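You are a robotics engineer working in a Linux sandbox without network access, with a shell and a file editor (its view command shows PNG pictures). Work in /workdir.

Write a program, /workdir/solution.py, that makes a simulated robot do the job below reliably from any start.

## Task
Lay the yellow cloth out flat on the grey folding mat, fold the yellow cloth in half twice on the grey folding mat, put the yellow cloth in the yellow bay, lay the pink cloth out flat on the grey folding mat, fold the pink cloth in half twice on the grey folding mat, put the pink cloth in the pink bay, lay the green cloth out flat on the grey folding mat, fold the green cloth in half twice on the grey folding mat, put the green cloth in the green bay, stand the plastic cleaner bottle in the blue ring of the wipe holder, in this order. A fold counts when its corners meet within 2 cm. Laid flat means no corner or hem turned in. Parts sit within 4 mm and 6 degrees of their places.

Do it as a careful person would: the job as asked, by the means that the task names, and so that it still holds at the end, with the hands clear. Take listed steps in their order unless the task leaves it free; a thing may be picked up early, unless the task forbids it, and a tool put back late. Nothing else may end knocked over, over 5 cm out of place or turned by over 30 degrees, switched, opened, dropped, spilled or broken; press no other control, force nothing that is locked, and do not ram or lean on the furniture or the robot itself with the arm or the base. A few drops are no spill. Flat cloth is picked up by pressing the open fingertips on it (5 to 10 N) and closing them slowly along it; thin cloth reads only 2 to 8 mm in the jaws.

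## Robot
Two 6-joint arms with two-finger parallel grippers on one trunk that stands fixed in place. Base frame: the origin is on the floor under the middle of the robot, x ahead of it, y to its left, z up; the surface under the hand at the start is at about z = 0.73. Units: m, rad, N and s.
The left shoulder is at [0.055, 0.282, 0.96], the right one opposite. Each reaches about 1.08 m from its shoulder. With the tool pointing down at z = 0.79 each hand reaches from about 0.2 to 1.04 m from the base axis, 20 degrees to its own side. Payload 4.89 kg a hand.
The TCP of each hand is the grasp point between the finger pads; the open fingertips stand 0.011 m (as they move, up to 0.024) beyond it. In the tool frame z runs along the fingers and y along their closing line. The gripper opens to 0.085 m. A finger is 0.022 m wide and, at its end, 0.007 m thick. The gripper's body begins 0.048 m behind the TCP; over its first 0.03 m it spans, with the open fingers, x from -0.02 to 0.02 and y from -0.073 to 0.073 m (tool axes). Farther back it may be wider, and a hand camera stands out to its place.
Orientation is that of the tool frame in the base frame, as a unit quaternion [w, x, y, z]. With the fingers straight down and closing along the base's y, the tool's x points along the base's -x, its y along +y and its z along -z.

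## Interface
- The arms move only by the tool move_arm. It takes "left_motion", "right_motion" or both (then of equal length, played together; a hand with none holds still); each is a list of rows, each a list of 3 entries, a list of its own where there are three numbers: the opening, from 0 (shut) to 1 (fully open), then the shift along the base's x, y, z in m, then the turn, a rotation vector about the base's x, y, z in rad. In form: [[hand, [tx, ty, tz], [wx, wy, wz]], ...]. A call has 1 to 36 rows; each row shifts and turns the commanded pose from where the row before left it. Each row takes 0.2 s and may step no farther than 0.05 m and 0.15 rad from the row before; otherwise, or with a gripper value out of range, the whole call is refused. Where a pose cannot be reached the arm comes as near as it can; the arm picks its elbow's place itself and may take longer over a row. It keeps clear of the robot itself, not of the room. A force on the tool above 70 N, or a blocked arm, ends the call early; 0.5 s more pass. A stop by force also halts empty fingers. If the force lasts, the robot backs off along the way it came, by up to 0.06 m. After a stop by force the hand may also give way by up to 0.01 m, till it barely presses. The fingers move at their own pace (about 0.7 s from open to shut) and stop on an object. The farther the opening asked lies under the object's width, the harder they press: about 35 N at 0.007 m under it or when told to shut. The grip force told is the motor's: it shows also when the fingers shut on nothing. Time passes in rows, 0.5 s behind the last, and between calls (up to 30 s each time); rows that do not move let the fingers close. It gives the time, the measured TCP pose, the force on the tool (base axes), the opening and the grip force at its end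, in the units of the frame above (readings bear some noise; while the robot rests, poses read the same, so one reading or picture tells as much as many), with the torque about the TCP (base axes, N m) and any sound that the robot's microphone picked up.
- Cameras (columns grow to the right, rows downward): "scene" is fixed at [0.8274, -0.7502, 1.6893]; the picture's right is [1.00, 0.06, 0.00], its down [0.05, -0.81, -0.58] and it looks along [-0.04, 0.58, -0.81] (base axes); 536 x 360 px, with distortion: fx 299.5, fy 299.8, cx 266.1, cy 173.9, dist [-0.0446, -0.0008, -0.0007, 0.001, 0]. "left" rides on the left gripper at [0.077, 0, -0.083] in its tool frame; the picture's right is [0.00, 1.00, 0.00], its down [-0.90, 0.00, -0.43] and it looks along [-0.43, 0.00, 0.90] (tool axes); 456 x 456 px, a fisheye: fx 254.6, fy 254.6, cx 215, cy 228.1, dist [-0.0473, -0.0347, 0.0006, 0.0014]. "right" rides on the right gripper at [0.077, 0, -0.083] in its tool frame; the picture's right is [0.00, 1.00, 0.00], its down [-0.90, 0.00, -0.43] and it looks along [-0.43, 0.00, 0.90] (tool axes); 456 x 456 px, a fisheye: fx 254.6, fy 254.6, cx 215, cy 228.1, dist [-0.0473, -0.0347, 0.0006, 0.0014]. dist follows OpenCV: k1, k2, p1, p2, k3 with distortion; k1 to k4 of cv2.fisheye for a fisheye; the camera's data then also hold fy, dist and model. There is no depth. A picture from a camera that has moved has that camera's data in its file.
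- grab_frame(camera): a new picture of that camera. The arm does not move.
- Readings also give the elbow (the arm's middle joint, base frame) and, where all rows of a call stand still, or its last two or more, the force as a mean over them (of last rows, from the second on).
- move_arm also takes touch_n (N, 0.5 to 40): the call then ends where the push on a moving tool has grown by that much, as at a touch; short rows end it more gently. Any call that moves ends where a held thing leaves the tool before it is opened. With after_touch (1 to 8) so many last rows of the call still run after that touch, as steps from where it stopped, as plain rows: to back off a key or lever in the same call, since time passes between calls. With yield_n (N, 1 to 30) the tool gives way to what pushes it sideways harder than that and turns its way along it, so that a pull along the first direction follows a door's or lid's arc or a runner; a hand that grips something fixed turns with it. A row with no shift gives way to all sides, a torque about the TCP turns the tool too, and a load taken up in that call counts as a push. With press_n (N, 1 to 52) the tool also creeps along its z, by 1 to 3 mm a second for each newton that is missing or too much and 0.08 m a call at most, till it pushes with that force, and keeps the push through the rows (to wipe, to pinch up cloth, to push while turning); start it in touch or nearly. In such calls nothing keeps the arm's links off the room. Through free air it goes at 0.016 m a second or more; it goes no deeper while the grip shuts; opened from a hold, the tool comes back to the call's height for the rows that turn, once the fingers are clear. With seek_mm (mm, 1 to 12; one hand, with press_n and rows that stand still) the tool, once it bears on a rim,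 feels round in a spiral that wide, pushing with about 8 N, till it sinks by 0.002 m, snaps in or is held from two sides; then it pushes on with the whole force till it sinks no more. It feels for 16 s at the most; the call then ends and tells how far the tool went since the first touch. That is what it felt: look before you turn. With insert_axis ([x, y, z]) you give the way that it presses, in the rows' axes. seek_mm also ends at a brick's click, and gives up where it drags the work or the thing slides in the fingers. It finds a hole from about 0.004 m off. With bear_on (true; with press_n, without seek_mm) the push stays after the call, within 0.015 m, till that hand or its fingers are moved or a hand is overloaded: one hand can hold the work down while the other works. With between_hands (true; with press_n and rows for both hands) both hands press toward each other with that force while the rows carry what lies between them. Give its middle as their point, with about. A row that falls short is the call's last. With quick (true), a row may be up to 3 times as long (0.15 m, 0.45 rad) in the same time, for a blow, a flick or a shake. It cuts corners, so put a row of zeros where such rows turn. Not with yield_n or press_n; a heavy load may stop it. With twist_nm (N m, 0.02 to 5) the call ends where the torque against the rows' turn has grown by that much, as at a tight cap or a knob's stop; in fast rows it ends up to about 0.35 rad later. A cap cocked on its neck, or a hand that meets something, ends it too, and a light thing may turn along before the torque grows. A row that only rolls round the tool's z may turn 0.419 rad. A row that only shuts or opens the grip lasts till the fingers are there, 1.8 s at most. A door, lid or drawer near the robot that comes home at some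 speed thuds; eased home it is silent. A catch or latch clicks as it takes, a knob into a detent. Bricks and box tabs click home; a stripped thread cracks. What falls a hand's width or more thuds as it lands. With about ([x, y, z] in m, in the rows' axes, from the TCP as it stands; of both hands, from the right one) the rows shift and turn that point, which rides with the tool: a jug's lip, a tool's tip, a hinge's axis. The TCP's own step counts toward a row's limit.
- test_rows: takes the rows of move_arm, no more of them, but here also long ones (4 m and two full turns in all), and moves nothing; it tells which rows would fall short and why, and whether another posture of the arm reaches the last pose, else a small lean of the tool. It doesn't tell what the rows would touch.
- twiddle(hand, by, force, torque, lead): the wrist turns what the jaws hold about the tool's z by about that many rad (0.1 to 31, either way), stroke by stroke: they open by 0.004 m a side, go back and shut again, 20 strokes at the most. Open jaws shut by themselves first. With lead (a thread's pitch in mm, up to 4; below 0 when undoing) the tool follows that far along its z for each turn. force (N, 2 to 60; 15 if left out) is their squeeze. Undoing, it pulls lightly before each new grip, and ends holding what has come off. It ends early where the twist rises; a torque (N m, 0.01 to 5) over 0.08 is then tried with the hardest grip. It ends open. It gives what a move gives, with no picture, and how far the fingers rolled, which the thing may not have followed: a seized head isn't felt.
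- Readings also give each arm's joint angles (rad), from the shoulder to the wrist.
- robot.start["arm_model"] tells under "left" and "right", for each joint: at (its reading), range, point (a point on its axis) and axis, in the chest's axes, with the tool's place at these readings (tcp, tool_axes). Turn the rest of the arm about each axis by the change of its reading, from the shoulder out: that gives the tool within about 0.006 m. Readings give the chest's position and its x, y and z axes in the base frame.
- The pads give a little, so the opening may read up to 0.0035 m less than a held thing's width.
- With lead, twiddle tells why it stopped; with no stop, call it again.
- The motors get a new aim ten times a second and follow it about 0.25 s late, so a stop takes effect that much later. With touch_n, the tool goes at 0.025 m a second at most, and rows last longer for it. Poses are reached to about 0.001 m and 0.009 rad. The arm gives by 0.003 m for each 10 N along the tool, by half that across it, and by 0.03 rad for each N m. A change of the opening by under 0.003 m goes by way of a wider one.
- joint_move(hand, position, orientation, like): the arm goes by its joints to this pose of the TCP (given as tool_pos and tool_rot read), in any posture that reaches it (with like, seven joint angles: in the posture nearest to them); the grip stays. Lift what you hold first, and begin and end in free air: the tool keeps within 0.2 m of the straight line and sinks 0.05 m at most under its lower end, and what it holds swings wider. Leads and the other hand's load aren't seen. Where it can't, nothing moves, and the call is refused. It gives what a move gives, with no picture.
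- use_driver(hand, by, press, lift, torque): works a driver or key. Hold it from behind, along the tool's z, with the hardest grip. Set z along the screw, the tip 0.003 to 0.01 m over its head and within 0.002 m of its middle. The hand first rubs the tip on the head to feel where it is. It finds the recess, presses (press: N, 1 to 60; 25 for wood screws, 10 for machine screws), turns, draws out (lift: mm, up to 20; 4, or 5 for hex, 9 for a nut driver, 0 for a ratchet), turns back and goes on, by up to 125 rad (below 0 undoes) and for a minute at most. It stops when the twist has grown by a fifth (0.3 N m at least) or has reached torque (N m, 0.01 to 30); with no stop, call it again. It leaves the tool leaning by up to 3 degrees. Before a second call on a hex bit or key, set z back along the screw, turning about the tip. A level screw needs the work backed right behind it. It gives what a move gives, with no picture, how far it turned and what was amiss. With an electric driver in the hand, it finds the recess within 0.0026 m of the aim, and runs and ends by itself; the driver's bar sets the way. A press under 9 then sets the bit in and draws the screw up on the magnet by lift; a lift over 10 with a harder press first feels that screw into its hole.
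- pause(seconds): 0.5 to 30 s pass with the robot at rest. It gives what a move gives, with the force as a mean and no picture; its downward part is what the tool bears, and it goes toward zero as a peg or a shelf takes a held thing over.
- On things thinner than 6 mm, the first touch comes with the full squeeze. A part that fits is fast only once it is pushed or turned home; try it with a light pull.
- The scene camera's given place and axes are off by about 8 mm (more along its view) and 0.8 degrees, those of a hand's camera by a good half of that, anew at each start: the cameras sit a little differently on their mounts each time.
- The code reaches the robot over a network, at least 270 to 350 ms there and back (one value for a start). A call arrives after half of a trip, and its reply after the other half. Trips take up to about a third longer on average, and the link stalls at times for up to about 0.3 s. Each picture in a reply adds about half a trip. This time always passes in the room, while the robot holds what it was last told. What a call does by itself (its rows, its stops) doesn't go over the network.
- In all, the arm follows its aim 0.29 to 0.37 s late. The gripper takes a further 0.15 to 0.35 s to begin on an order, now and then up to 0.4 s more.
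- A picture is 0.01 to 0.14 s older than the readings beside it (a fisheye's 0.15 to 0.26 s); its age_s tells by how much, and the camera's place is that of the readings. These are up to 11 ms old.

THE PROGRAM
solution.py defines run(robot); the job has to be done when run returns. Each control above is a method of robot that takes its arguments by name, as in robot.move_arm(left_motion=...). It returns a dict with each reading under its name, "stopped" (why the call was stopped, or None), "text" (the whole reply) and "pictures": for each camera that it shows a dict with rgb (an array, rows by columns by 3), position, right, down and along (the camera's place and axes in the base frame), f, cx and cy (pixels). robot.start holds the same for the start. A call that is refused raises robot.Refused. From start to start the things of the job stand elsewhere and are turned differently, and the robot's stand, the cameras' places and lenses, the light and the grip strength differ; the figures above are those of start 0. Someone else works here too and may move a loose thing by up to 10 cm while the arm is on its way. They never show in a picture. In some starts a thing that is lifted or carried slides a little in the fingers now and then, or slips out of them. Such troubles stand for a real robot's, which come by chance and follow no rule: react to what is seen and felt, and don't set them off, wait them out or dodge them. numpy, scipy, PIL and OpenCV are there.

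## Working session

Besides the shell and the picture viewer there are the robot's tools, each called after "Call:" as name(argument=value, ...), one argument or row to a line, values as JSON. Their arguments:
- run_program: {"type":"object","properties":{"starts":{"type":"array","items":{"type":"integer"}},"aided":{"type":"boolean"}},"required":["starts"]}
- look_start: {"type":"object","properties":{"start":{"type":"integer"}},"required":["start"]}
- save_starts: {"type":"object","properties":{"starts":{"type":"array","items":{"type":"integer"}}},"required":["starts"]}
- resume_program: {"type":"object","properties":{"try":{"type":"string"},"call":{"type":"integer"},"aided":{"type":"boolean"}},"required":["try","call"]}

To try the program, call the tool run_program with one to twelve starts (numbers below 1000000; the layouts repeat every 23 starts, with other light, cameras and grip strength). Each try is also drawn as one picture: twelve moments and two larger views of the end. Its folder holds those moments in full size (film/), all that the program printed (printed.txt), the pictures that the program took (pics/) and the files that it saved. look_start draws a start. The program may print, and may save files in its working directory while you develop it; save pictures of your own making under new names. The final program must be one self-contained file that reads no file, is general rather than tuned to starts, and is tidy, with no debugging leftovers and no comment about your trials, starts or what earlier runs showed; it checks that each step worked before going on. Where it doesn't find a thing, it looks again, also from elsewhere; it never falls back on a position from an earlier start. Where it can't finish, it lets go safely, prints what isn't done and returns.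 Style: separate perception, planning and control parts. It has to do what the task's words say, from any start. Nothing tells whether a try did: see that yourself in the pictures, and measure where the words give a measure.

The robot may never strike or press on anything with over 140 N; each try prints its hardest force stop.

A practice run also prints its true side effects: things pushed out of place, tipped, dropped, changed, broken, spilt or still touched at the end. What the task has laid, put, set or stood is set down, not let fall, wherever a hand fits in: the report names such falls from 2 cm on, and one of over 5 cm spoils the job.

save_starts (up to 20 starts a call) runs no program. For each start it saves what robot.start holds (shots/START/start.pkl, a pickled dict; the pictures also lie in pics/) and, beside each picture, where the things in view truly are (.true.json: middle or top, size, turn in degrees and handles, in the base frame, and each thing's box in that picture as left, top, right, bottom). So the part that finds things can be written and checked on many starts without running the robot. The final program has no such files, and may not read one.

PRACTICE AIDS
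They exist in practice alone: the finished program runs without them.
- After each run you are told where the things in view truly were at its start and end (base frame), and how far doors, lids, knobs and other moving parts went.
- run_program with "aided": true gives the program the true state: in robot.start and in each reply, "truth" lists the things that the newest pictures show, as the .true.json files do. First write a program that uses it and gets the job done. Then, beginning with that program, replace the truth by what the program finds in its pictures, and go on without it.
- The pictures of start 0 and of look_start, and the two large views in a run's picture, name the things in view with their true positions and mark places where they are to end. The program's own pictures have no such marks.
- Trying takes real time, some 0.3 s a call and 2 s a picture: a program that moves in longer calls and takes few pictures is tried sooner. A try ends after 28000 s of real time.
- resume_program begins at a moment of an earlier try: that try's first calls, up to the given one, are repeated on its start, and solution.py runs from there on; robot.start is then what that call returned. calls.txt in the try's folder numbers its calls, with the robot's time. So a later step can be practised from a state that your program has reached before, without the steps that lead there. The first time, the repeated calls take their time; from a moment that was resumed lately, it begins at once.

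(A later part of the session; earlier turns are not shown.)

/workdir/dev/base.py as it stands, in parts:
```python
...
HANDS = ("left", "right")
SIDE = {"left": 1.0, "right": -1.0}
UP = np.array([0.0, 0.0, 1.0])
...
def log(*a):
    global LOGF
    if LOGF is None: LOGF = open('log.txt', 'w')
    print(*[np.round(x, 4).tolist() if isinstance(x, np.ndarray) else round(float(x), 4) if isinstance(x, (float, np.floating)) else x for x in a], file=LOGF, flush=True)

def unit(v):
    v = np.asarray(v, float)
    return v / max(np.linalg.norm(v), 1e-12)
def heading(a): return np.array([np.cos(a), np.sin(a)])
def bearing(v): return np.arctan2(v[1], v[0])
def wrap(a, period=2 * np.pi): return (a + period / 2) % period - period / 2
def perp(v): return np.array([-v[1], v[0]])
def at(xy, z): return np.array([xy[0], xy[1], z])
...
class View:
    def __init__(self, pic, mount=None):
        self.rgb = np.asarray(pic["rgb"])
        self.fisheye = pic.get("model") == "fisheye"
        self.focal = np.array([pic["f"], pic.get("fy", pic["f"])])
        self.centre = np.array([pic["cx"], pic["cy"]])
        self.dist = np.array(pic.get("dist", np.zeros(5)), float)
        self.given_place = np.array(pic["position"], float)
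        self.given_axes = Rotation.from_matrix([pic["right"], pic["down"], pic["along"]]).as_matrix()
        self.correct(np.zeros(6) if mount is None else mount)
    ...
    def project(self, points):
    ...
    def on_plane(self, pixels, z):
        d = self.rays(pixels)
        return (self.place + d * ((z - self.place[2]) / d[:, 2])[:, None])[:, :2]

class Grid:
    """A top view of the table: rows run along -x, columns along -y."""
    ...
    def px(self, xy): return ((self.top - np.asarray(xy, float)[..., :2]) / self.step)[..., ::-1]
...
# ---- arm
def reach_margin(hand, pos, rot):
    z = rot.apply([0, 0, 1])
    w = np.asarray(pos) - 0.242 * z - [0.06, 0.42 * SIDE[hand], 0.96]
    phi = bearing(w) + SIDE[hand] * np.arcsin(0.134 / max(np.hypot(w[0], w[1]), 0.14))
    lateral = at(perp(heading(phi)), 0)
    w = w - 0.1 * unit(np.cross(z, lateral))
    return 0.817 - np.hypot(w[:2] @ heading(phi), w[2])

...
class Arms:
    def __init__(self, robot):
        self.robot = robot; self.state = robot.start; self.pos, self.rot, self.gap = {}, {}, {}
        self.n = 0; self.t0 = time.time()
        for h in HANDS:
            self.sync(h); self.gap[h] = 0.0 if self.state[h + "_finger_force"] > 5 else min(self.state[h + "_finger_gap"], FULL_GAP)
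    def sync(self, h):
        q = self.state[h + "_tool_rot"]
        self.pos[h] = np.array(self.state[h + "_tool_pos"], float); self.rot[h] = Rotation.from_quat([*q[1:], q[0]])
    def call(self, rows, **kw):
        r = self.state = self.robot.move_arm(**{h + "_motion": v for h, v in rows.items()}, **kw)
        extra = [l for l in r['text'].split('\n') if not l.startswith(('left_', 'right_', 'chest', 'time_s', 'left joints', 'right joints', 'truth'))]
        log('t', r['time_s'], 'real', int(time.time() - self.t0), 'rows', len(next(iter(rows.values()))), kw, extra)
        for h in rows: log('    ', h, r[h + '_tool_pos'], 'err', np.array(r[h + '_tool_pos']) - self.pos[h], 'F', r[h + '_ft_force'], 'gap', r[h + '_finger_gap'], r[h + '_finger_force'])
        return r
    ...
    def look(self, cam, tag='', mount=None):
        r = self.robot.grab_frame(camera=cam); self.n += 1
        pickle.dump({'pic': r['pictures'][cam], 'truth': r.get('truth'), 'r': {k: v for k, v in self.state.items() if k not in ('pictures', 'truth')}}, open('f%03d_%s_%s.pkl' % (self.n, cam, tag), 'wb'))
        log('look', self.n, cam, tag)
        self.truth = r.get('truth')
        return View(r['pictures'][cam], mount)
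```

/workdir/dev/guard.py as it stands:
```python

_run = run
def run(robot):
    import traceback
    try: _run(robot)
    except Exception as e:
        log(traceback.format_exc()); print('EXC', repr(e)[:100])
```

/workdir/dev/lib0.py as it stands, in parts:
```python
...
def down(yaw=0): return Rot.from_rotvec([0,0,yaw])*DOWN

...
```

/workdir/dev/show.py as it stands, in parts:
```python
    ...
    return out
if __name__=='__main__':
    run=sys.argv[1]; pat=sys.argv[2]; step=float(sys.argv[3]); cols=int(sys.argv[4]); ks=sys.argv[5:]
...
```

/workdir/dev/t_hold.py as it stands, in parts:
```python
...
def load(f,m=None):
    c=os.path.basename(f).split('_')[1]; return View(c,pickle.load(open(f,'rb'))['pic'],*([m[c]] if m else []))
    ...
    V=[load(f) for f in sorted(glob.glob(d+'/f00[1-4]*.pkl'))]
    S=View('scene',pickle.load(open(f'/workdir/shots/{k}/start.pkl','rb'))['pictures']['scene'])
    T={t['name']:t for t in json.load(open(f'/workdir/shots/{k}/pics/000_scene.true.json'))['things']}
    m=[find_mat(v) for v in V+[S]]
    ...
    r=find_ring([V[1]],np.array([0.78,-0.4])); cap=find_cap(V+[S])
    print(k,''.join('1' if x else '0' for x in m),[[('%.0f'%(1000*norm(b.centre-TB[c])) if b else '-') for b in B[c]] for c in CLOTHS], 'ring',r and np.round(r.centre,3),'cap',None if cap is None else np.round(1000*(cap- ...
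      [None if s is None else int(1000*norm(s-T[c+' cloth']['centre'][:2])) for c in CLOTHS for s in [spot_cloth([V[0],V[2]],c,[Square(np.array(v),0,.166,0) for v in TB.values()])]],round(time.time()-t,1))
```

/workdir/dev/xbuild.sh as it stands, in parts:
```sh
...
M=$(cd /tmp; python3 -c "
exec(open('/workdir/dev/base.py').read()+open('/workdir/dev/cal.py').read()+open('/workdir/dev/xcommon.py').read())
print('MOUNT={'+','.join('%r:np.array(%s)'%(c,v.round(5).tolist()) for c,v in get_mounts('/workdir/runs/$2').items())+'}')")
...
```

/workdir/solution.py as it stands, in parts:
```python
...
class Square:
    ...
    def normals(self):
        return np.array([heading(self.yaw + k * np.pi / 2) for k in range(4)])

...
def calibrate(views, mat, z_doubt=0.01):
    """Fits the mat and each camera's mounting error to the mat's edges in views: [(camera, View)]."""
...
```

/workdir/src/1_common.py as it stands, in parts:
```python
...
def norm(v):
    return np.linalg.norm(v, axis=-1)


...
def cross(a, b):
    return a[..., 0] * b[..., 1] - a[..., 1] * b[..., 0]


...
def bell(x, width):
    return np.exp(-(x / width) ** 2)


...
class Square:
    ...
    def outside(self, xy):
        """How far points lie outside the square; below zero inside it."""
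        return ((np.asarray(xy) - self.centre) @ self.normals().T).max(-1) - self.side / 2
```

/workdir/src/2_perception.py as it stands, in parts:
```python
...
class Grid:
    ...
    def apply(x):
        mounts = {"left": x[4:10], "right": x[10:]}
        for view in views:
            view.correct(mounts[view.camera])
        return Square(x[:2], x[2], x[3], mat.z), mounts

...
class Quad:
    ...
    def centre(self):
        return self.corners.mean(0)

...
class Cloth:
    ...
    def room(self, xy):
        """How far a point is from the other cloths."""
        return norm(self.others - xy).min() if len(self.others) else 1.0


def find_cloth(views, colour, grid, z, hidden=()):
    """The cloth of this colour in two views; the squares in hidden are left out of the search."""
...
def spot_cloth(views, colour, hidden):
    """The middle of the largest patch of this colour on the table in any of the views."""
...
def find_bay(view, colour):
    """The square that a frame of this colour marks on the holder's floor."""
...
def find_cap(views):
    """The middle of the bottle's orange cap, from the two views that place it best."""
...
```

```bash
cd /workdir && cat > src/3_planning.py <<'E'


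# ======================================================================================
# Planning
# ======================================================================================

OPEN = 0.085
SHOULDER = {hand: np.array([0.06, 0.42 * SIDE[hand], 0.96]) for hand in HANDS}
UPPER_ARM, FOREARM, WRIST_OFFSET, WRIST_LINK, TOOL_LENGTH = 0.425, 0.392, 0.134, 0.1, 0.242
YAW_RANGE = 2.6             # how far a hand may be turned from its arm's heading
SHELF = np.array([0.775, 0.5])      # the arms stay out of the room beyond this x and y
LEVEL = np.zeros(2)

# Balls that cover a hand with its camera: x, y, z in the tool frame, and the radius.
HAND_BALLS = np.array([[0, 0.018, 0, 0.02], [0, -0.018, 0, 0.02], [0, 0.048, -0.055, 0.025],
                       [0, -0.048, -0.055, 0.025], [0, 0, -0.1, 0.048], [0, 0, -0.16, 0.048],
                       [0.072, 0, -0.1, 0.038], [-0.04, 0, -0.125, 0.038], [0, 0, -0.26, 0.062]])


def tip_length(gap):
    """How far the fingertips stand beyond the TCP."""
    return 0.024 - 0.013 * (gap / OPEN) ** 2.5


def lean_matrix(lean):
    return cv2.Rodrigues(np.array([lean[1], -lean[0], 0.0]))[0]


@dataclass
class Pose:
    """A hand pointing down, turned by yaw, its fingers then swung toward lean by |lean| rad.

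    The fingers close across heading(yaw); the camera sits behind them, seen along that heading.
    """
    pos: np.ndarray
    yaw: float
    gap: float
    lean: np.ndarray

    @classmethod
    def measured(cls, position, quaternion, gap, near_yaw):
        axes = Rotation.from_quat(np.roll(quaternion, -1)).as_matrix()
        lean = unit(axes[:2, 2]) * np.arccos(np.clip(-axes[2, 2], -1, 1))
        yaw = bearing(-lean_matrix(lean).T @ axes[:, 0])
        return cls(np.array(position, float), near_yaw + wrap(yaw - near_yaw), gap, lean)

    @property
    def axes(self):
        c, s = heading(self.yaw)
        return lean_matrix(self.lean) @ np.array([[-c, -s, 0], [-s, c, 0], [0, 0, -1]])

    @property
    def axis(self):
        return -lean_matrix(self.lean)[:, 2]

    @property
    def tip(self):
        return self.pos + tip_length(self.gap) * self.axis

    def moved(self, shift=0.0, gap=None):
        return replace(self, pos=self.pos + shift, gap=self.gap if gap is None else gap)

    def toward(self, goal, share):
        return Pose(self.pos + share * (goal.pos - self.pos), self.yaw + share * (goal.yaw - self.yaw),
                    goal.gap, self.lean + share * (goal.lean - self.lean))


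def arm_heading(hand, point):
    out = point[:2] - SHOULDER[hand][:2]
    return bearing(out) + SIDE[hand] * np.arcsin(WRIST_OFFSET / max(norm(out), 0.14))


def wrist_points(hand, pose):
    """The three wrist joints, from the hand back to the forearm."""
    axis = pose.axis
    flange = pose.pos - TOOL_LENGTH * axis
    x, y = perp(heading(arm_heading(hand, flange)))
    middle = flange - WRIST_LINK * unit([-axis[2] * y, axis[2] * x, axis[0] * y - axis[1] * x])
    return flange, middle, middle + SIDE[hand] * WRIST_OFFSET * np.array([x, y, 0])


def spare_reach(hand, pose):
    return UPPER_ARM + FOREARM - norm(wrist_points(hand, pose)[2] - SHOULDER[hand])


def arm_balls(hand, pose):
    """Balls that cover a hand, its wrist and its forearm."""
    flange, middle, wrist = wrist_points(hand, pose)
    span, back = norm(SHOULDER[hand] - wrist), unit(SHOULDER[hand] - wrist)
    cosine = min((FOREARM ** 2 + span ** 2 - UPPER_ARM ** 2) / (2 * FOREARM * span), 1)
    forearm = cosine * back + np.sqrt(1 - cosine ** 2) * unit(UP - back[2] * back)
    links = [flange, middle, (middle + wrist) / 2, wrist] + [wrist + s * forearm for s in (0.08, 0.16, 0.24)]
    return (np.vstack([pose.pos + HAND_BALLS[:, :3] @ pose.axes.T, links]),
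            np.r_[HAND_BALLS[:, 3], np.full(len(links), 0.062)])


def reaching(hand, tip, yaw, gap, lean=LEVEL, way=None, spare=0.012):
    """The pose with the fingertips at tip, leaned further (toward way) as far as the reach needs."""
    way = heading(arm_heading(hand, tip)) if way is None else way
    for extra in np.arange(0, 1.0, 0.03):
        pose = Pose(tip, yaw, gap, lean + extra * way)
        pose = pose.moved(-tip_length(gap) * pose.axis)
        if spare_reach(hand, pose) >= spare:
            break
    return pose


def steps(poses, stages, stride=0.045):
    """Both hands' poses, row by row, through the stages; a stage maps hands to their next poses."""
    for stage in stages:
        goal = {**poses, **stage}
        count = int(np.ceil(max(max(norm(goal[h].pos - poses[h].pos) / stride, 1,
                                    (abs(goal[h].yaw - poses[h].yaw) + norm(goal[h].lean - poses[h].lean)) / 0.145)
                                for h in HANDS)))
        for i in range(1, count + 1):
            yield {hand: poses[hand].toward(goal[hand], i / count) for hand in HANDS}
        poses = goal


def lay_track(hang, brush):
    """The fingertips' distance from their end and their height while they lay hanging cloth down.

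    The track starts flat enough for the surface to brush the hem backward.
    """
    return [(hang + brush, hang + 0.02), (hang + brush - 0.07, hang - 0.03), (0.025, 0.02), (0.0, 0.003)]


@dataclass
class Grip:
    xy: np.ndarray          # where the fingertips meet
    outward: np.ndarray     # along the pleat that they raise
    gap: float = 0.034
    shift: np.ndarray = field(default_factory=lambda: np.zeros(2))      # made while pressing, before they shut


@dataclass
class Handling:
    """One go at a cloth. Approach, lift and lay are lists of stages."""
    grips: dict
    approach: list
    lift: list
    lay: list
    stretch: float = 0.0    # how far two hands may part to pull the cloth taut before they lay it
    smooth: dict = None     # the hands' strokes that flatten their pleats as they let go


class Planner:
    """Finds poses and paths that the arms can reach without meeting each other, the bottle or the shelf."""

    def __init__(self):
        self.mat = None
        self.cap = None
        self.random = np.random.default_rng(0)

    # ------------------------------------------------------------ free motion

    def clear(self, poses):
        balls = {hand: arm_balls(hand, pose) for hand, pose in poses.items()}
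        for hand, (points, radii) in balls.items():
            pose = poses[hand]
            if spare_reach(hand, pose) < 0.002 or abs(pose.yaw - arm_heading(hand, pose.pos)) > YAW_RANGE:
                return False
            if (norm(np.maximum(SHELF - points[:, :2], 0)) < radii + 0.005).any():
                return False
            if self.cap is not None:
                over = np.maximum(points[:, 2] - self.cap[2], 0)
                if (np.hypot(norm(points[:, :2] - self.cap[:2]), over) < radii + 0.035).any():
                    return False
        if len(balls) < 2:
            return True
        (a, a_radii), (b, b_radii) = balls.values()
        return (norm(a[:, None] - b) - a_radii[:, None] - b_radii).min() > 0.012

    def passable(self, poses, stages):
        return all(self.clear(row) for row in list(steps(poses, stages))[:0:-2])

    def park(self, hand):
        return reaching(hand, np.array([0.6, 0.42 * SIDE[hand] - 0.04, TABLE_Z + 0.27]), 0.0, OPEN)

    def route(self, poses, goal):
        """Stages through free air to the goal, or None."""
        parked = {hand: self.park(hand) for hand in HANDS}
        for via in ([], *([{hand: pose}] for hand, pose in goal.items()), [parked]):
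            if self.passable(poses, via + [{**poses, **goal}]):
                return via + [{**poses, **goal}]
        return None

    def lookout(self, hand, xy, yaw=0.0, height=0.235):
        return reaching(hand, at(xy, TABLE_Z + height), yaw, OPEN)

    def watch(self):
        """Both hands over the mat, where their cameras see all of it."""
        return {hand: self.lookout(hand, self.mat.centre + [0.01, 0.11 * SIDE[hand]]) for hand in HANDS}

    def calibration_poses(self):
        return [{hand: self.lookout(hand, self.mat.centre + [-0.06, apart * SIDE[hand]], yaw * SIDE[hand], height)
                 for hand in HANDS} for apart, yaw, height in ((0.16, 0.9, 0.26), (0.13, -0.9, 0.19))]

    def viewpoints(self, xy):
        """The nearer hand and two goals from which its camera sees a spot, with the other hand away."""
        hand = "left" if xy[1] > self.mat.centre[1] else "right"
        middle = np.clip(xy + [0.0, 0.0], [0.6, -0.6], [0.98, SHELF[1] - 0.18])
        return hand, [{hand: self.lookout(hand, middle + [0, side * SIDE[hand]]), OTHER[hand]: self.park(OTHER[hand])}
                      for side in (0.07, -0.07)]

    # ------------------------------------------------------------ pinching and laying

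    def pinch_poses(self, hand, grip):
        """The poses just over the cloth in which a hand can make this grip, with both fingers level."""
        ahead = arm_heading(hand, grip.xy)
        for yaw in ahead + wrap(bearing(grip.outward) + np.array([0, np.pi]) - ahead):
            way = heading(ahead + wrap(yaw - ahead, np.pi))
            pose = reaching(hand, at(grip.xy, self.mat.z + 0.003), yaw, grip.gap, way=way, spare=0.006)
            if norm(pose.lean) < 0.45 and self.clear({hand: pose}):
                yield pose.moved(0.011 * np.sin(norm(pose.lean)) * UP)

    def approach(self, poses, pinches):
        over = {hand: reaching(hand, pose.tip + 0.07 * UP, pose.yaw, pose.gap, pose.lean) for hand, pose in pinches.items()}
        stages = self.route(poses, {**{hand: self.park(hand) for hand in HANDS}, **over})
        return stages and stages + [{hand: pose.moved(-0.01 * pose.axis) for hand, pose in pinches.items()}, pinches]

    def laying(self, ends, way, hang, brush, lean=0.0, z=None):
        """Stages that lay cloth toward way; ends maps each hand to its last place and its yaw."""
        z = self.mat.z if z is None else z
        return [{hand: reaching(hand, at(xy - back * way, z + height), yaw, 0.0, -way * lean * (1 - back / (hang + brush)))
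                 for hand, (xy, yaw) in ends.items()} for back, height in lay_track(hang, brush)]

    def handling(self, poses, grips, pinches, lay, via=(), **extras):
        """The whole go from these pinches to this lay, or None where the arms cannot do it."""
        if not (self.clear(pinches) and all(self.clear(stage) for stage in lay)):
            return None
        rise = min(0.12, min(pose.tip[2] for pose in lay[0].values()) - self.mat.z)
        lift = [{hand: reaching(hand, pose.tip + rise * UP, pose.yaw, 0.0, pose.lean) for hand, pose in pinches.items()},
                *via, lay[0]]
        approach = self.approach(poses, pinches)
        if approach and self.passable(approach[-3], approach[-2:] + lift + lay[1:]):
            return Handling(grips, approach, lift, lay[1:], **extras)
        return None

    # ------------------------------------------------------------ laying flat

    def lane(self, hand, yaw, side):
        """Stages that lay a cloth hanging from one corner in a line across the mat."""
        way = side * perp(heading(self.mat.yaw))
        return self.laying({hand: (self.mat.point(-0.05, 0.045 + 0.185 * side), yaw)}, way, 0.33, 0.045)

    def trail(self, poses, grip):
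        """One hand lifts the cloth and draws it out in a line, so that its corners show."""
        options = []
        flip = OPT.get('flip', 0) and self.random.random() < 0.5  #DBG
        for hand, side in product(HANDS, (1, -1)):
            for pose in self.pinch_poses(hand, grip):
                turn = wrap(self.mat.yaw + side * np.pi / 2 - bearing(grip.outward))
                if flip: turn = wrap(turn + np.pi)  #DBG
                cost = abs(turn) + 0.5 * abs(pose.yaw) + 6 * norm(pose.lean) + 3 * side * grip.xy[1] + side * SIDE[hand] * -0.3
                options.append((cost, hand, side, pose, pose.yaw + turn))
        for _, hand, side, pose, yaw in sorted(options, key=lambda option: option[0]):
            found = self.handling(poses, {hand: grip}, {hand: pose}, self.lane(hand, yaw, side),
                                  smooth={hand: 0.012 * side * perp(heading(self.mat.yaw))})
            if found:
                log('trail', hand, side, 'flip', flip)  #DBG
                return found
        return None

    def spread(self, poses, pair, centre):
        """Two hands lift the cloth, pull it taut between them and lay it over the mat, same side up."""
        ahead, across = heading(self.mat.yaw), perp(heading(self.mat.yaw))
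        for left, right in sorted((pair, pair[::-1]), key=lambda order: order[1].xy[1] - order[0].xy[1]):
            line, middle = left.xy - right.xy, (left.xy + right.xy) / 2
            turn = wrap(bearing(across) - bearing(line))
            if abs(turn) > 1.95:
                continue
            side = 1.0 if cross(line, centre - middle) > 0 else -1.0
            grips = {hand: replace(grip, shift=-0.008 * SIDE[hand] * unit(line)) for hand, grip in zip(HANDS, (left, right))}
            half = norm(line) / 2 - 0.008
            outward = {hand: unit(side * ahead + SIDE[hand] * across) for hand in HANDS}
            twist = {hand: wrap(bearing(outward[hand]) - bearing(grips[hand].outward) - turn) for hand in HANDS}
            choices = product(*(self.pinch_poses(hand, grips[hand]) for hand in HANDS))
            for choice in sorted(choices, key=lambda two: abs(two[0].yaw + 0.6) + abs(two[1].yaw - 0.6)):
                pinches = dict(zip(HANDS, choice))
                ends = {hand: (self.mat.point(0.088 * side - 0.012, half * SIDE[hand]), pose.yaw + turn + twist[hand])
                        for hand, pose in pinches.items()}
                lay = self.laying(ends, side * ahead, 0.235, 0.035)
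                top = sum(pose.tip for pose in lay[0].values()) / 2
                via = [{hand: reaching(hand, (1 - s) * at(middle, self.mat.z + 0.14) + s * top
                                       + at(SIDE[hand] * half * heading(bearing(line) + s * turn), 0),
                                       pose.yaw + s * (turn + twist[hand]), 0.0) for hand, pose in pinches.items()}
                       for s in (0.35, 0.7) if abs(turn) > 0.4]
                found = self.handling(poses, grips, pinches, lay, via, stretch=0.33 - 2 * half,
                                      smooth={hand: 0.018 * outward[hand] for hand in HANDS})
                if found:
                    log('spread', side, 'turn', turn, twist)  #DBG
                    return found
        return None

    def flatten(self, poses, cloth, unrest):
        """The most promising next go at a cloth that is not flat; unrest mixes in chance."""
        options = flattening_options(cloth)
        ranks = [score * np.exp(unrest * self.random.standard_normal()) for score, _ in options]
        log('options', [(round(s, 2), [np.round(g.xy, 3).tolist() for g in gs]) for s, gs in sorted(options, key=lambda o: -o[0])[:5]])  #DBG
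        for i in np.argsort(ranks)[::-1][:25]:
            grips = options[i][1]
            found = self.spread(poses, grips, cloth.centre) if len(grips) == 2 else self.trail(poses, grips[0])
            if found:
                log('chosen', options[i][0], {h: (np.round(g.xy, 3).tolist(), round(bearing(g.outward), 2)) for h, g in found.grips.items()})  #DBG
                return found
        return None

    # ------------------------------------------------------------ folding and putting away

    def first_fold(self, poses, cloth):
        """Both hands lift the cloth by its middle line and lay it down doubled, crease toward the robot."""
        ahead, across = heading(self.mat.yaw), perp(heading(self.mat.yaw))
        quad = cloth.quad
        middles = {hand: quad.middles[np.argmax(SIDE[hand] * quad.normals @ across)] for hand in HANDS}
        line = middles["left"] - middles["right"]
        grips = {hand: Grip(middles[hand] - 0.02 * SIDE[hand] * unit(line), SIDE[hand] * unit(line), 0.03) for hand in HANDS}
        for choice in product(*(self.pinch_poses(hand, grips[hand]) for hand in HANDS)):
            pinches = dict(zip(HANDS, choice))
            turn = wrap(bearing(across) - bearing(line))
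            ends = {hand: (self.mat.point(-0.085, SIDE[hand] * (norm(line) / 2 - 0.02)), pose.yaw + turn)
                    for hand, pose in pinches.items()}
            found = self.handling(poses, grips, pinches, self.laying(ends, -ahead, 0.11, 0.07, OPT.get('lean1', 0.6)))
            if found:
                return found
        return None

    def single(self, poses, grip, facing, end, way, hang, brush, lean, z=None):
        """The right hand lifts the cloth at a grip and lays it down with its side facing turned toward way."""
        for pose in sorted(self.pinch_poses("right", grip), key=lambda pose: abs(pose.yaw)):
            yaw = pose.yaw + wrap(bearing(way) - bearing(facing))
            found = self.handling(poses, {"right": grip}, {"right": pose},
                                  self.laying({"right": (end, yaw)}, way, hang, brush, lean, z))
            if found:
                return found
        return None

    def second_fold(self, poses, cloth):
        """One hand lifts the doubled cloth by its middle and lays it down, crease toward the bays."""
        way = -perp(heading(self.mat.yaw))
        facing = cloth.quad.normals[np.argmax(cloth.quad.normals @ way)]
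        grip = Grip(cloth.quad.centre, perp(facing), OPT.get('gap2', 0.04))
        return self.single(poses, grip, facing, self.mat.point(-0.02, -0.065), way, 0.105, 0.07, OPT.get('lean2', 0.6))

    def stow(self, poses, cloth, bay):
        """One hand lifts the folded cloth by its crease and lays it in the middle of its bay."""
        side = np.argmax(cloth.quad.normals @ -perp(heading(self.mat.yaw)))
        facing = cloth.quad.normals[side]
        way = bay.normals()[np.argmax(bay.normals() @ facing)]
        grip = Grip(cloth.quad.middles[side] - 0.014 * facing, perp(facing), 0.04)
        return self.single(poses, grip, facing, bay.centre + 0.045 * way, way, 0.11, 0.05, 0.3, bay.z)

    # ------------------------------------------------------------ the bottle

    def bottle_pose(self, xy, foot, gap, lean):
        """The right hand round the body of an upright bottle whose foot is at this height."""
        yaw = arm_heading("right", xy) + 0.03
        return Pose(at(xy, foot + 0.078), yaw, gap, lean * heading(yaw))

    def bottle_lean(self, xy):
        """The least lean with which the right hand reaches the bottle and can lift it, or None."""
        for lean in np.arange(0.75, 1.05, 0.025):
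            if all(spare_reach("right", self.bottle_pose(xy, TABLE_Z + rise, OPEN, lean)) > 0.003 for rise in (0, 0.03)):
                return lean
        return None


def flattening_options(cloth):
    """Scored ways to take hold of a cloth: one grip to trail it by, or two to spread it by."""
    outline = cloth.outline
    far = outline[np.argmax(norm(outline - cloth.centre))]
    ends = [outline[np.argmax(norm(outline - far))], far]
    length = norm(ends[0] - ends[1])
    drawn_out = np.clip((length / CLOTH_SIDE - 1.12) / 0.15, 0, 1)      # then its ends are opposite corners

    def grip_at(xy, outward):
        return Grip(xy - OPT.get('inset', 0.024) * outward, outward, OPT.get('gap', 0.034))

    def free(grip):
        return 1.0 if cloth.room(grip.xy) > 0.035 else 0.1

    corners = []
    for tip in cloth.tips:
        pleated = 0.5 * bell(tip.angle - 0.8, 0.35) * min(tip.straight / 0.025, 1)
        end = 0.8 * drawn_out * (min(norm(tip.xy - end) for end in ends) < 0.015)
        grip = grip_at(tip.xy, tip.outward)
        corners.append((max(tip.cornerness, pleated, end, 0.03) * free(grip), tip, grip))

    options = [(0.03 + 0.2 * belief * (1 - 0.7 * drawn_out), [grip]) for belief, _, grip in corners]
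    options += [(0.02, [Grip(cloth.centre, heading(angle), 0.04)]) for angle in (0.0, 0.8, -0.8)]
    for (belief_a, a, grip_a), (belief_b, b, grip_b) in combinations(corners, 2):
        distance = norm(a.xy - b.xy)
        if 0.72 * CLOTH_SIDE < distance < 1.12 * CLOTH_SIDE:
            beside = cross(unit(a.xy - b.xy), outline - b.xy)
            overhang = min(beside.max(), -beside.min())
            like_an_edge = (0.35 + 0.65 * bell(overhang, 0.03)) * (0.5 + 0.5 * bell(distance - CLOTH_SIDE, 0.04))
            options.append((np.sqrt(belief_a * belief_b) * like_an_edge, [grip_a, grip_b]))
    if drawn_out > 0:
        for head, tail in (ends, ends[::-1]):
            _, _, head_grip = min(corners, key=lambda corner: norm(corner[1].xy - head), default=(0, 0, None))
            axis = unit(tail - head)
            at_edge_length = np.abs(norm(outline - head) - 1.02 * CLOTH_SIDE) < 0.035
            for side in (1, -1):
                width = side * cross(axis, outline - head) * at_edge_length
                point = outline[np.argmax(width)]
                if head_grip is not None and width.max() > 0.025:
                    grip = grip_at(point, unit(side * perp(axis) + 0.4 * axis))
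                    options.append((drawn_out * min(width.max() / 0.08, 1) * 0.3, [head_grip, grip]))
    return options
E
cat > src/4_control.py <<'E'


# ======================================================================================
# Control
# ======================================================================================

class Setback(Exception):
    """A step did not work out."""


class Arms:
    """Plays stages on the robot and keeps track of the commanded poses."""

    def __init__(self, robot):
        self.robot = robot
        self.reading = robot.start
        self.mounts = {camera: np.zeros(6) for camera in (*HANDS, "scene")}
        self.poses = {hand: Pose.measured(self.reading[hand + "_tool_pos"], self.reading[hand + "_tool_rot"], OPEN, 0.0)
                      for hand in HANDS}
        self.n = 0; self.t0 = time.time(); self.tag = ''  #DBG

    def gap(self, hand):
        return self.reading[hand + "_finger_gap"]

    def measured(self, hand):
        pose = self.poses[hand]
        return Pose.measured(self.reading[hand + "_tool_pos"], self.reading[hand + "_tool_rot"], pose.gap, pose.yaw)

    def move(self, *stages, hands=HANDS, settle=False, stride=0.045, **options):
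        """Returns whether a touch that was asked for ended the move; any other early end is a setback."""
        track = [self.poses, *steps(self.poses, [*stages, *[{}] * (2 * settle)], stride)]
        for first in range(0, len(track) - 1, 36):
            part = track[first:first + 37]
            rows = {hand + "_motion": [self.row(a[hand], b[hand]) for a, b in zip(part, part[1:])] for hand in hands}
            try:
                self.reading = self.robot.move_arm(**rows, **options)
            except self.robot.Refused as refusal:
                raise Setback(f"a move was refused: {refusal}") from refusal
            self.poses = dict(part[-1])
            stopped = self.reading["stopped"]
            r = self.reading  #DBG
            log('t', r['time_s'], 'real', int(time.time() - self.t0), 'rows', len(part) - 1, options, [l[:150] for l in r['text'].split('\n') if not l.startswith(('left_', 'right_', 'chest', 'time_s', 'left joints', 'right joints', 'truth'))])  #DBG
            for h in hands: log('    ', h, r[h + '_tool_pos'], 'err', np.round(1000 * (np.array(r[h + '_tool_pos']) - self.poses[h].pos), 1), 'yaw %.2f lean %.2f' % (self.poses[h].yaw, norm(self.poses[h].lean)), 'F', r[h + '_ft_force'], 'gap', r[h + '_finger_gap'], r[h + '_finger_force'])  #DBG
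            astray = any(norm(self.measured(hand).pos - self.poses[hand].pos) > 0.02 for hand in hands)
            at_rest = settle and first + 37 >= len(track)
            if stopped or astray or at_rest or "press_n" in options:
                for hand in hands:
                    give = 0.0003 * max(self.reading[hand + "_ft_force"][2], 0) * ("press_n" in options)
                    self.poses[hand] = self.measured(hand).moved(-give * UP)
            if stopped and "touch_n" in options and "as was asked" in stopped:
                return True
            if stopped or (astray and "press_n" not in options):
                raise Setback(stopped or "a hand fell short of its goal")
        return False

    @staticmethod
    def row(a, b):
        turn = cv2.Rodrigues(b.axes @ a.axes.T)[0].ravel()
        return [float(min(b.gap / OPEN, 1)), (b.pos - a.pos).tolist(), turn.tolist()]

    def look(self, camera):
        picture = self.robot.grab_frame(camera=camera)["pictures"][camera]
        self.n += 1; log('look', self.n, camera, self.tag)  #DBG
        pickle.dump({'pic': picture, 'mount': self.mounts[camera]}, open('f%03d_%s_%s.pkl' % (self.n, camera, self.tag), 'wb'))  #DBG
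        return View(camera, picture, self.mounts[camera])


class Job:
    """The steps of the job, each checked before the next."""

    def __init__(self, robot):
        self.arms = Arms(robot)
        self.plan = Planner()
        self.bays = {}

    # ------------------------------------------------------------ moving and looking

    def go(self, goal, first=()):
        """Takes the stages in first, then a free way to the goal, and comes to rest."""
        poses = self.arms.poses
        for stage in first:
            poses = {**poses, **stage}
        route = self.plan.route(poses, goal)
        if route is None:
            if first:
                self.arms.move(*first)
            raise Setback("there is no free way for the hands")
        self.arms.move(*first, *route, settle=True)

    def views_from(self, goal, cameras=HANDS):
        if any(norm(pose.pos - self.arms.poses[hand].pos) + abs(pose.yaw - self.arms.poses[hand].yaw) > 0.03
               for hand, pose in goal.items()):
            self.go(goal)
        return [self.arms.look(camera) for camera in cameras]

    def views_of(self, xy):
        hand, goals = self.plan.viewpoints(xy)
        goals.sort(key=lambda goal: norm(goal[hand].pos - self.arms.poses[hand].pos))
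        return [self.views_from(goal, [hand])[0] for goal in goals]

    def search(self, finder, views, what):
        """What finder makes of the views at hand, else of views from further places over the table."""
        found = finder(views)
        for ahead, left in ((0.75, 0.15), (0.92, 0.15), (0.75, 0.33), (0.92, 0.42), (0.7, 0.55)):
            if found is None:
                goal = {hand: self.plan.lookout(hand, [ahead, min(left * SIDE[hand], 0.36)], height=0.28) for hand in HANDS}
                found = finder(self.views_from(goal, (*HANDS, "scene")))
        if found is None:
            raise Setback(f"the {what} is not to be seen")
        return found

    def survey(self):
        """Finds the mat and the bays and calibrates the hand cameras on the mat's edges."""
        def first(finder):
            return lambda views: next((found for found in map(finder, views) if found is not None), None)

        self.arms.tag = 'cal'  #DBG
        scene = self.arms.look("scene")
        self.plan.mat = self.search(first(find_mat), [scene], "mat")
        views = [view for goal in self.plan.calibration_poses() for view in self.views_from(goal)]
        self.plan.mat, mounts = calibrate(views, first(find_mat)(views) or self.plan.mat)
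        self.arms.mounts.update(mounts)
        log('mat', self.plan.mat, mounts)  #DBG
        for colour in CLOTHS:
            self.bays[colour] = self.search(first(lambda view: find_bay(view, colour)), views + [scene], colour + " bay")
        self.arms.tag = 'bays'  #DBG
        close = self.views_of(np.mean([bay.centre for bay in self.bays.values()], axis=0) + [0.05, 0])
        for colour, bay in self.bays.items():
            nearest_first = sorted(close, key=lambda view: norm(view.place[:2] - bay.centre))
            self.bays[colour] = first(lambda view: find_bay(view, colour))(nearest_first) or bay
        self.plan.cap = find_cap(views + close + [scene])
        log('bays', self.bays, 'cap', self.plan.cap)  #DBG

    def see(self, colour):
        """The cloth of this colour as it lies now."""
        mat, hidden = self.plan.mat, list(self.bays.values())
        views = self.views_from(self.plan.watch())
        cap = find_cap(views)
        self.plan.cap = self.plan.cap if cap is None else cap
        spot = self.search(lambda seen: spot_cloth(seen, colour, hidden), views, colour + " cloth")
        if mat.outside(spot) > 0.0:
            views = self.views_of(spot)
        cloth = find_cloth(views, colour, Grid(spot, 0.25, 0.001), mat.z, hidden)
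        if cloth is None:
            raise Setback(f"the {colour} cloth is not where it was spotted")
        q = cloth.quad  #DBG
        log('SEE', self.arms.tag, 'area %.4f' % cloth.area, 'centre', q.centre, 'sides', q.sides, 'gaps', q.gaps, 'stray', q.stray, 'skew', q.skew, 'yaw', wrap(bearing(q.normals[0]), np.pi / 2))  #DBG
        return cloth

    # ------------------------------------------------------------ handling cloth

    def pinch(self, handling):
        """Presses the open fingertips on the cloth and shuts them; a miss is tried again further in."""
        arms = self.arms
        arms.move(*handling.approach, settle=True)
        targets = handling.approach[-1]
        for force in (OPT.get('force', 6), 9):
            shifted = {hand: pose.moved(at(handling.grips[hand].shift, 0)) for hand, pose in targets.items()}
            arms.move(targets, {}, shifted, {hand: pose.moved(gap=0.0) for hand, pose in shifted.items()},
                      hands=list(targets), press_n=force)
            targets = {hand: pose.moved(-0.007 * at(handling.grips[hand].outward, 0))
                       for hand, pose in targets.items() if arms.gap(hand) < 0.0013}
            log('PINCH', {h: arms.gap(h) for h in handling.grips})  #DBG
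            if not targets:
                return
            arms.move({hand: arms.poses[hand].moved(0.012 * UP) for hand in targets},
                      {hand: pose.moved(0.012 * UP) for hand, pose in targets.items()}, {}, {}, targets, hands=list(targets))
        raise Setback("the fingers shut on nothing")

    def handle(self, handling):
        """Pinches the cloth up, lays it down, lets go and brings the hands back over the mat."""
        arms, hands = self.arms, list(handling.grips)
        self.pinch(handling)
        if OPT.get('peek'): [arms.look(h) for h in hands]  #DBG
        arms.move(*handling.lift, hands=hands)
        lay = handling.lay
        if handling.stretch > 0:
            top = dict(arms.poses)
            apart = {hand: SIDE[hand] * unit(top["left"].tip - top["right"].tip) for hand in HANDS}
            arms.move({hand: top[hand].moved(apart[hand] * handling.stretch / 2) for hand in HANDS}, touch_n=2.0)
            gained = sum((arms.poses[hand].pos - top[hand].pos) @ apart[hand] for hand in HANDS) / 2
            log('STRETCH', norm(arms.poses['left'].tip - arms.poses['right'].tip), gained)  #DBG
            lay = [{hand: pose.moved(apart[hand] * max(gained - OPT.get('relax', 0.005), 0)) for hand, pose in stage.items()} for stage in lay]
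        if OPT.get('peek'): arms.look('scene')  #DBG
        if any(arms.gap(hand) < 0.001 for hand in hands):
            raise Setback("the cloth slipped out")
        arms.move(*lay, hands=hands)
        self.release(hands, handling.smooth)

    def release(self, hands, smooth=None):
        arms = self.arms
        held = {hand: arms.poses[hand] for hand in hands}
        if smooth:
            opened = {hand: pose.moved(gap=OPT.get('open', 0.038)) for hand, pose in held.items()}
            arms.move({}, {}, opened, {hand: pose.moved(at(smooth[hand], 0)) for hand, pose in opened.items()},
                      hands=hands, stride=0.007, press_n=OPT.get('press', 4))
            stages = []
        else:
            stages = [{hand: pose.moved(0.01 * np.sin(norm(pose.lean)) * UP, arms.gap(hand) + 0.016) for hand, pose in held.items()}, {}, {}, {}]
        poses = {**arms.poses, **(stages[0] if stages else {})}
        back = {hand: poses[hand].moved(-0.03 * poses[hand].axis) for hand in hands}
        up = {hand: reaching(hand, pose.tip + 0.06 * UP, pose.yaw, pose.gap, pose.lean) for hand, pose in back.items()}
        self.go(self.plan.watch(), [*stages, back, up])

    def recover(self):
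        """After a setback: lays down what a hand still holds and clears the hands."""
        arms = self.arms
        holding = [hand for hand in HANDS if arms.poses[hand].gap == 0 and arms.gap(hand) > 0.001
                   and arms.poses[hand].tip[2] > TABLE_Z + 0.04]
        free = {hand: arms.poses[hand].moved(gap=0.04) for hand in HANDS if hand not in holding[:1]}
        raised = {hand: reaching(hand, at(pose.tip, max(pose.tip[2], TABLE_Z + 0.15)), pose.yaw, pose.gap, pose.lean)
                  for hand, pose in {**arms.poses, **free}.items()}
        arms.move(free, {}, {}, raised)
        for hand in holding[:1]:
            lane = self.plan.lane(hand, arms.poses[hand].yaw, SIDE[hand])
            self.go({OTHER[hand]: self.plan.park(OTHER[hand]), **lane[0]})
            arms.move(*lane[1:], hands=[hand])
            self.release([hand])

    def attempt(self, handling):
        try:
            if handling is None:
                raise Setback("no grip on the cloth can be reached")
            self.handle(handling)
        except Setback as setback:
            log('SETBACK', setback)  #DBG
            self.recover()
E
cat > dev/x8.py <<'E'

def run(robot):
    job = Job(robot)
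    k = int(round(robot.start['pictures']['scene']['f'] * 10))
    colour = ['yellow', 'yellow', 'pink', 'green'][k % 4]
    OPT.update(flip=1, lean1=[0.0, 0.6][k // 4 % 2], lean2=[0.0, 0.6][k // 8 % 2], press=[3, 6][k // 16 % 2])
    job.plan.random = np.random.default_rng(k)
    log(colour, OPT)
    job.survey()
    for i in range(7):
        job.arms.tag = 'a%d' % i
        cloth = job.see(colour); q = cloth.quad
        if cloth.area > 0.057 and q.gaps.max() < 0.012 and q.stray < 0.009 and job.plan.mat.outside(q.corners).max() < 0: break
        if i == 6:
            if cloth.area > 0.053: break
            return
        job.attempt(job.plan.flatten(job.arms.poses, cloth, 0.1 * i))
    OPT['peek'] = 1
    job.arms.tag = 'p1'
    job.attempt(job.plan.first_fold(job.arms.poses, cloth))
    job.arms.tag = 'f1'; cloth = job.see(colour); job.arms.tag = 'p2'
    job.attempt(job.plan.second_fold(job.arms.poses, cloth))
    job.arms.tag = 'f2'; cloth = job.see(colour); job.arms.tag = 'p3'
    job.attempt(job.plan.stow(job.arms.poses, cloth, job.bays[colour]))
    job.arms.tag = 'bay'; job.views_of(job.bays[colour].centre)
E
cat > dev/build.py <<'E'
"""python3 dev/build.py [experiment.py | final] -> solution.py"""
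import sys, glob, re
src = ''.join(open(f).read() for f in sorted(glob.glob('/workdir/src/[1-9]_*.py')))
arg = sys.argv[1] if len(sys.argv) > 1 else ''
if arg == 'final':
    src = ''.join(l for l in src.splitlines(True) if not l.rstrip().endswith('#DBG'))
    assert 'OPT' not in src and 'log(' not in src.replace('np.log(', '')
else:
    src += (open(arg).read() if arg else '') + open('/workdir/dev/guard.py').read()
open('/workdir/solution.py', 'w').write(src); print(len(src.splitlines()), 'lines')
E
cat > dev/mock.py <<'E'
"""Kinematic stand-in for the robot: checks row limits and reach, draws a flat world. For smoke tests only."""
import sys, os, pickle, json, runpy, tempfile, shutil
import numpy as np, cv2
from scipy.spatial.transform import Rotation as R
B=runpy.run_path('/workdir/dev/base.py')
class Refused(Exception): pass
COL={'pink':(190,100,130),'green':(60,140,80),'yellow':(190,160,40)}
sq=lambda c,h:np.array(c)+np.array(h)*np.array([[1,1],[1,-1],[-1,-1],[-1,1]])
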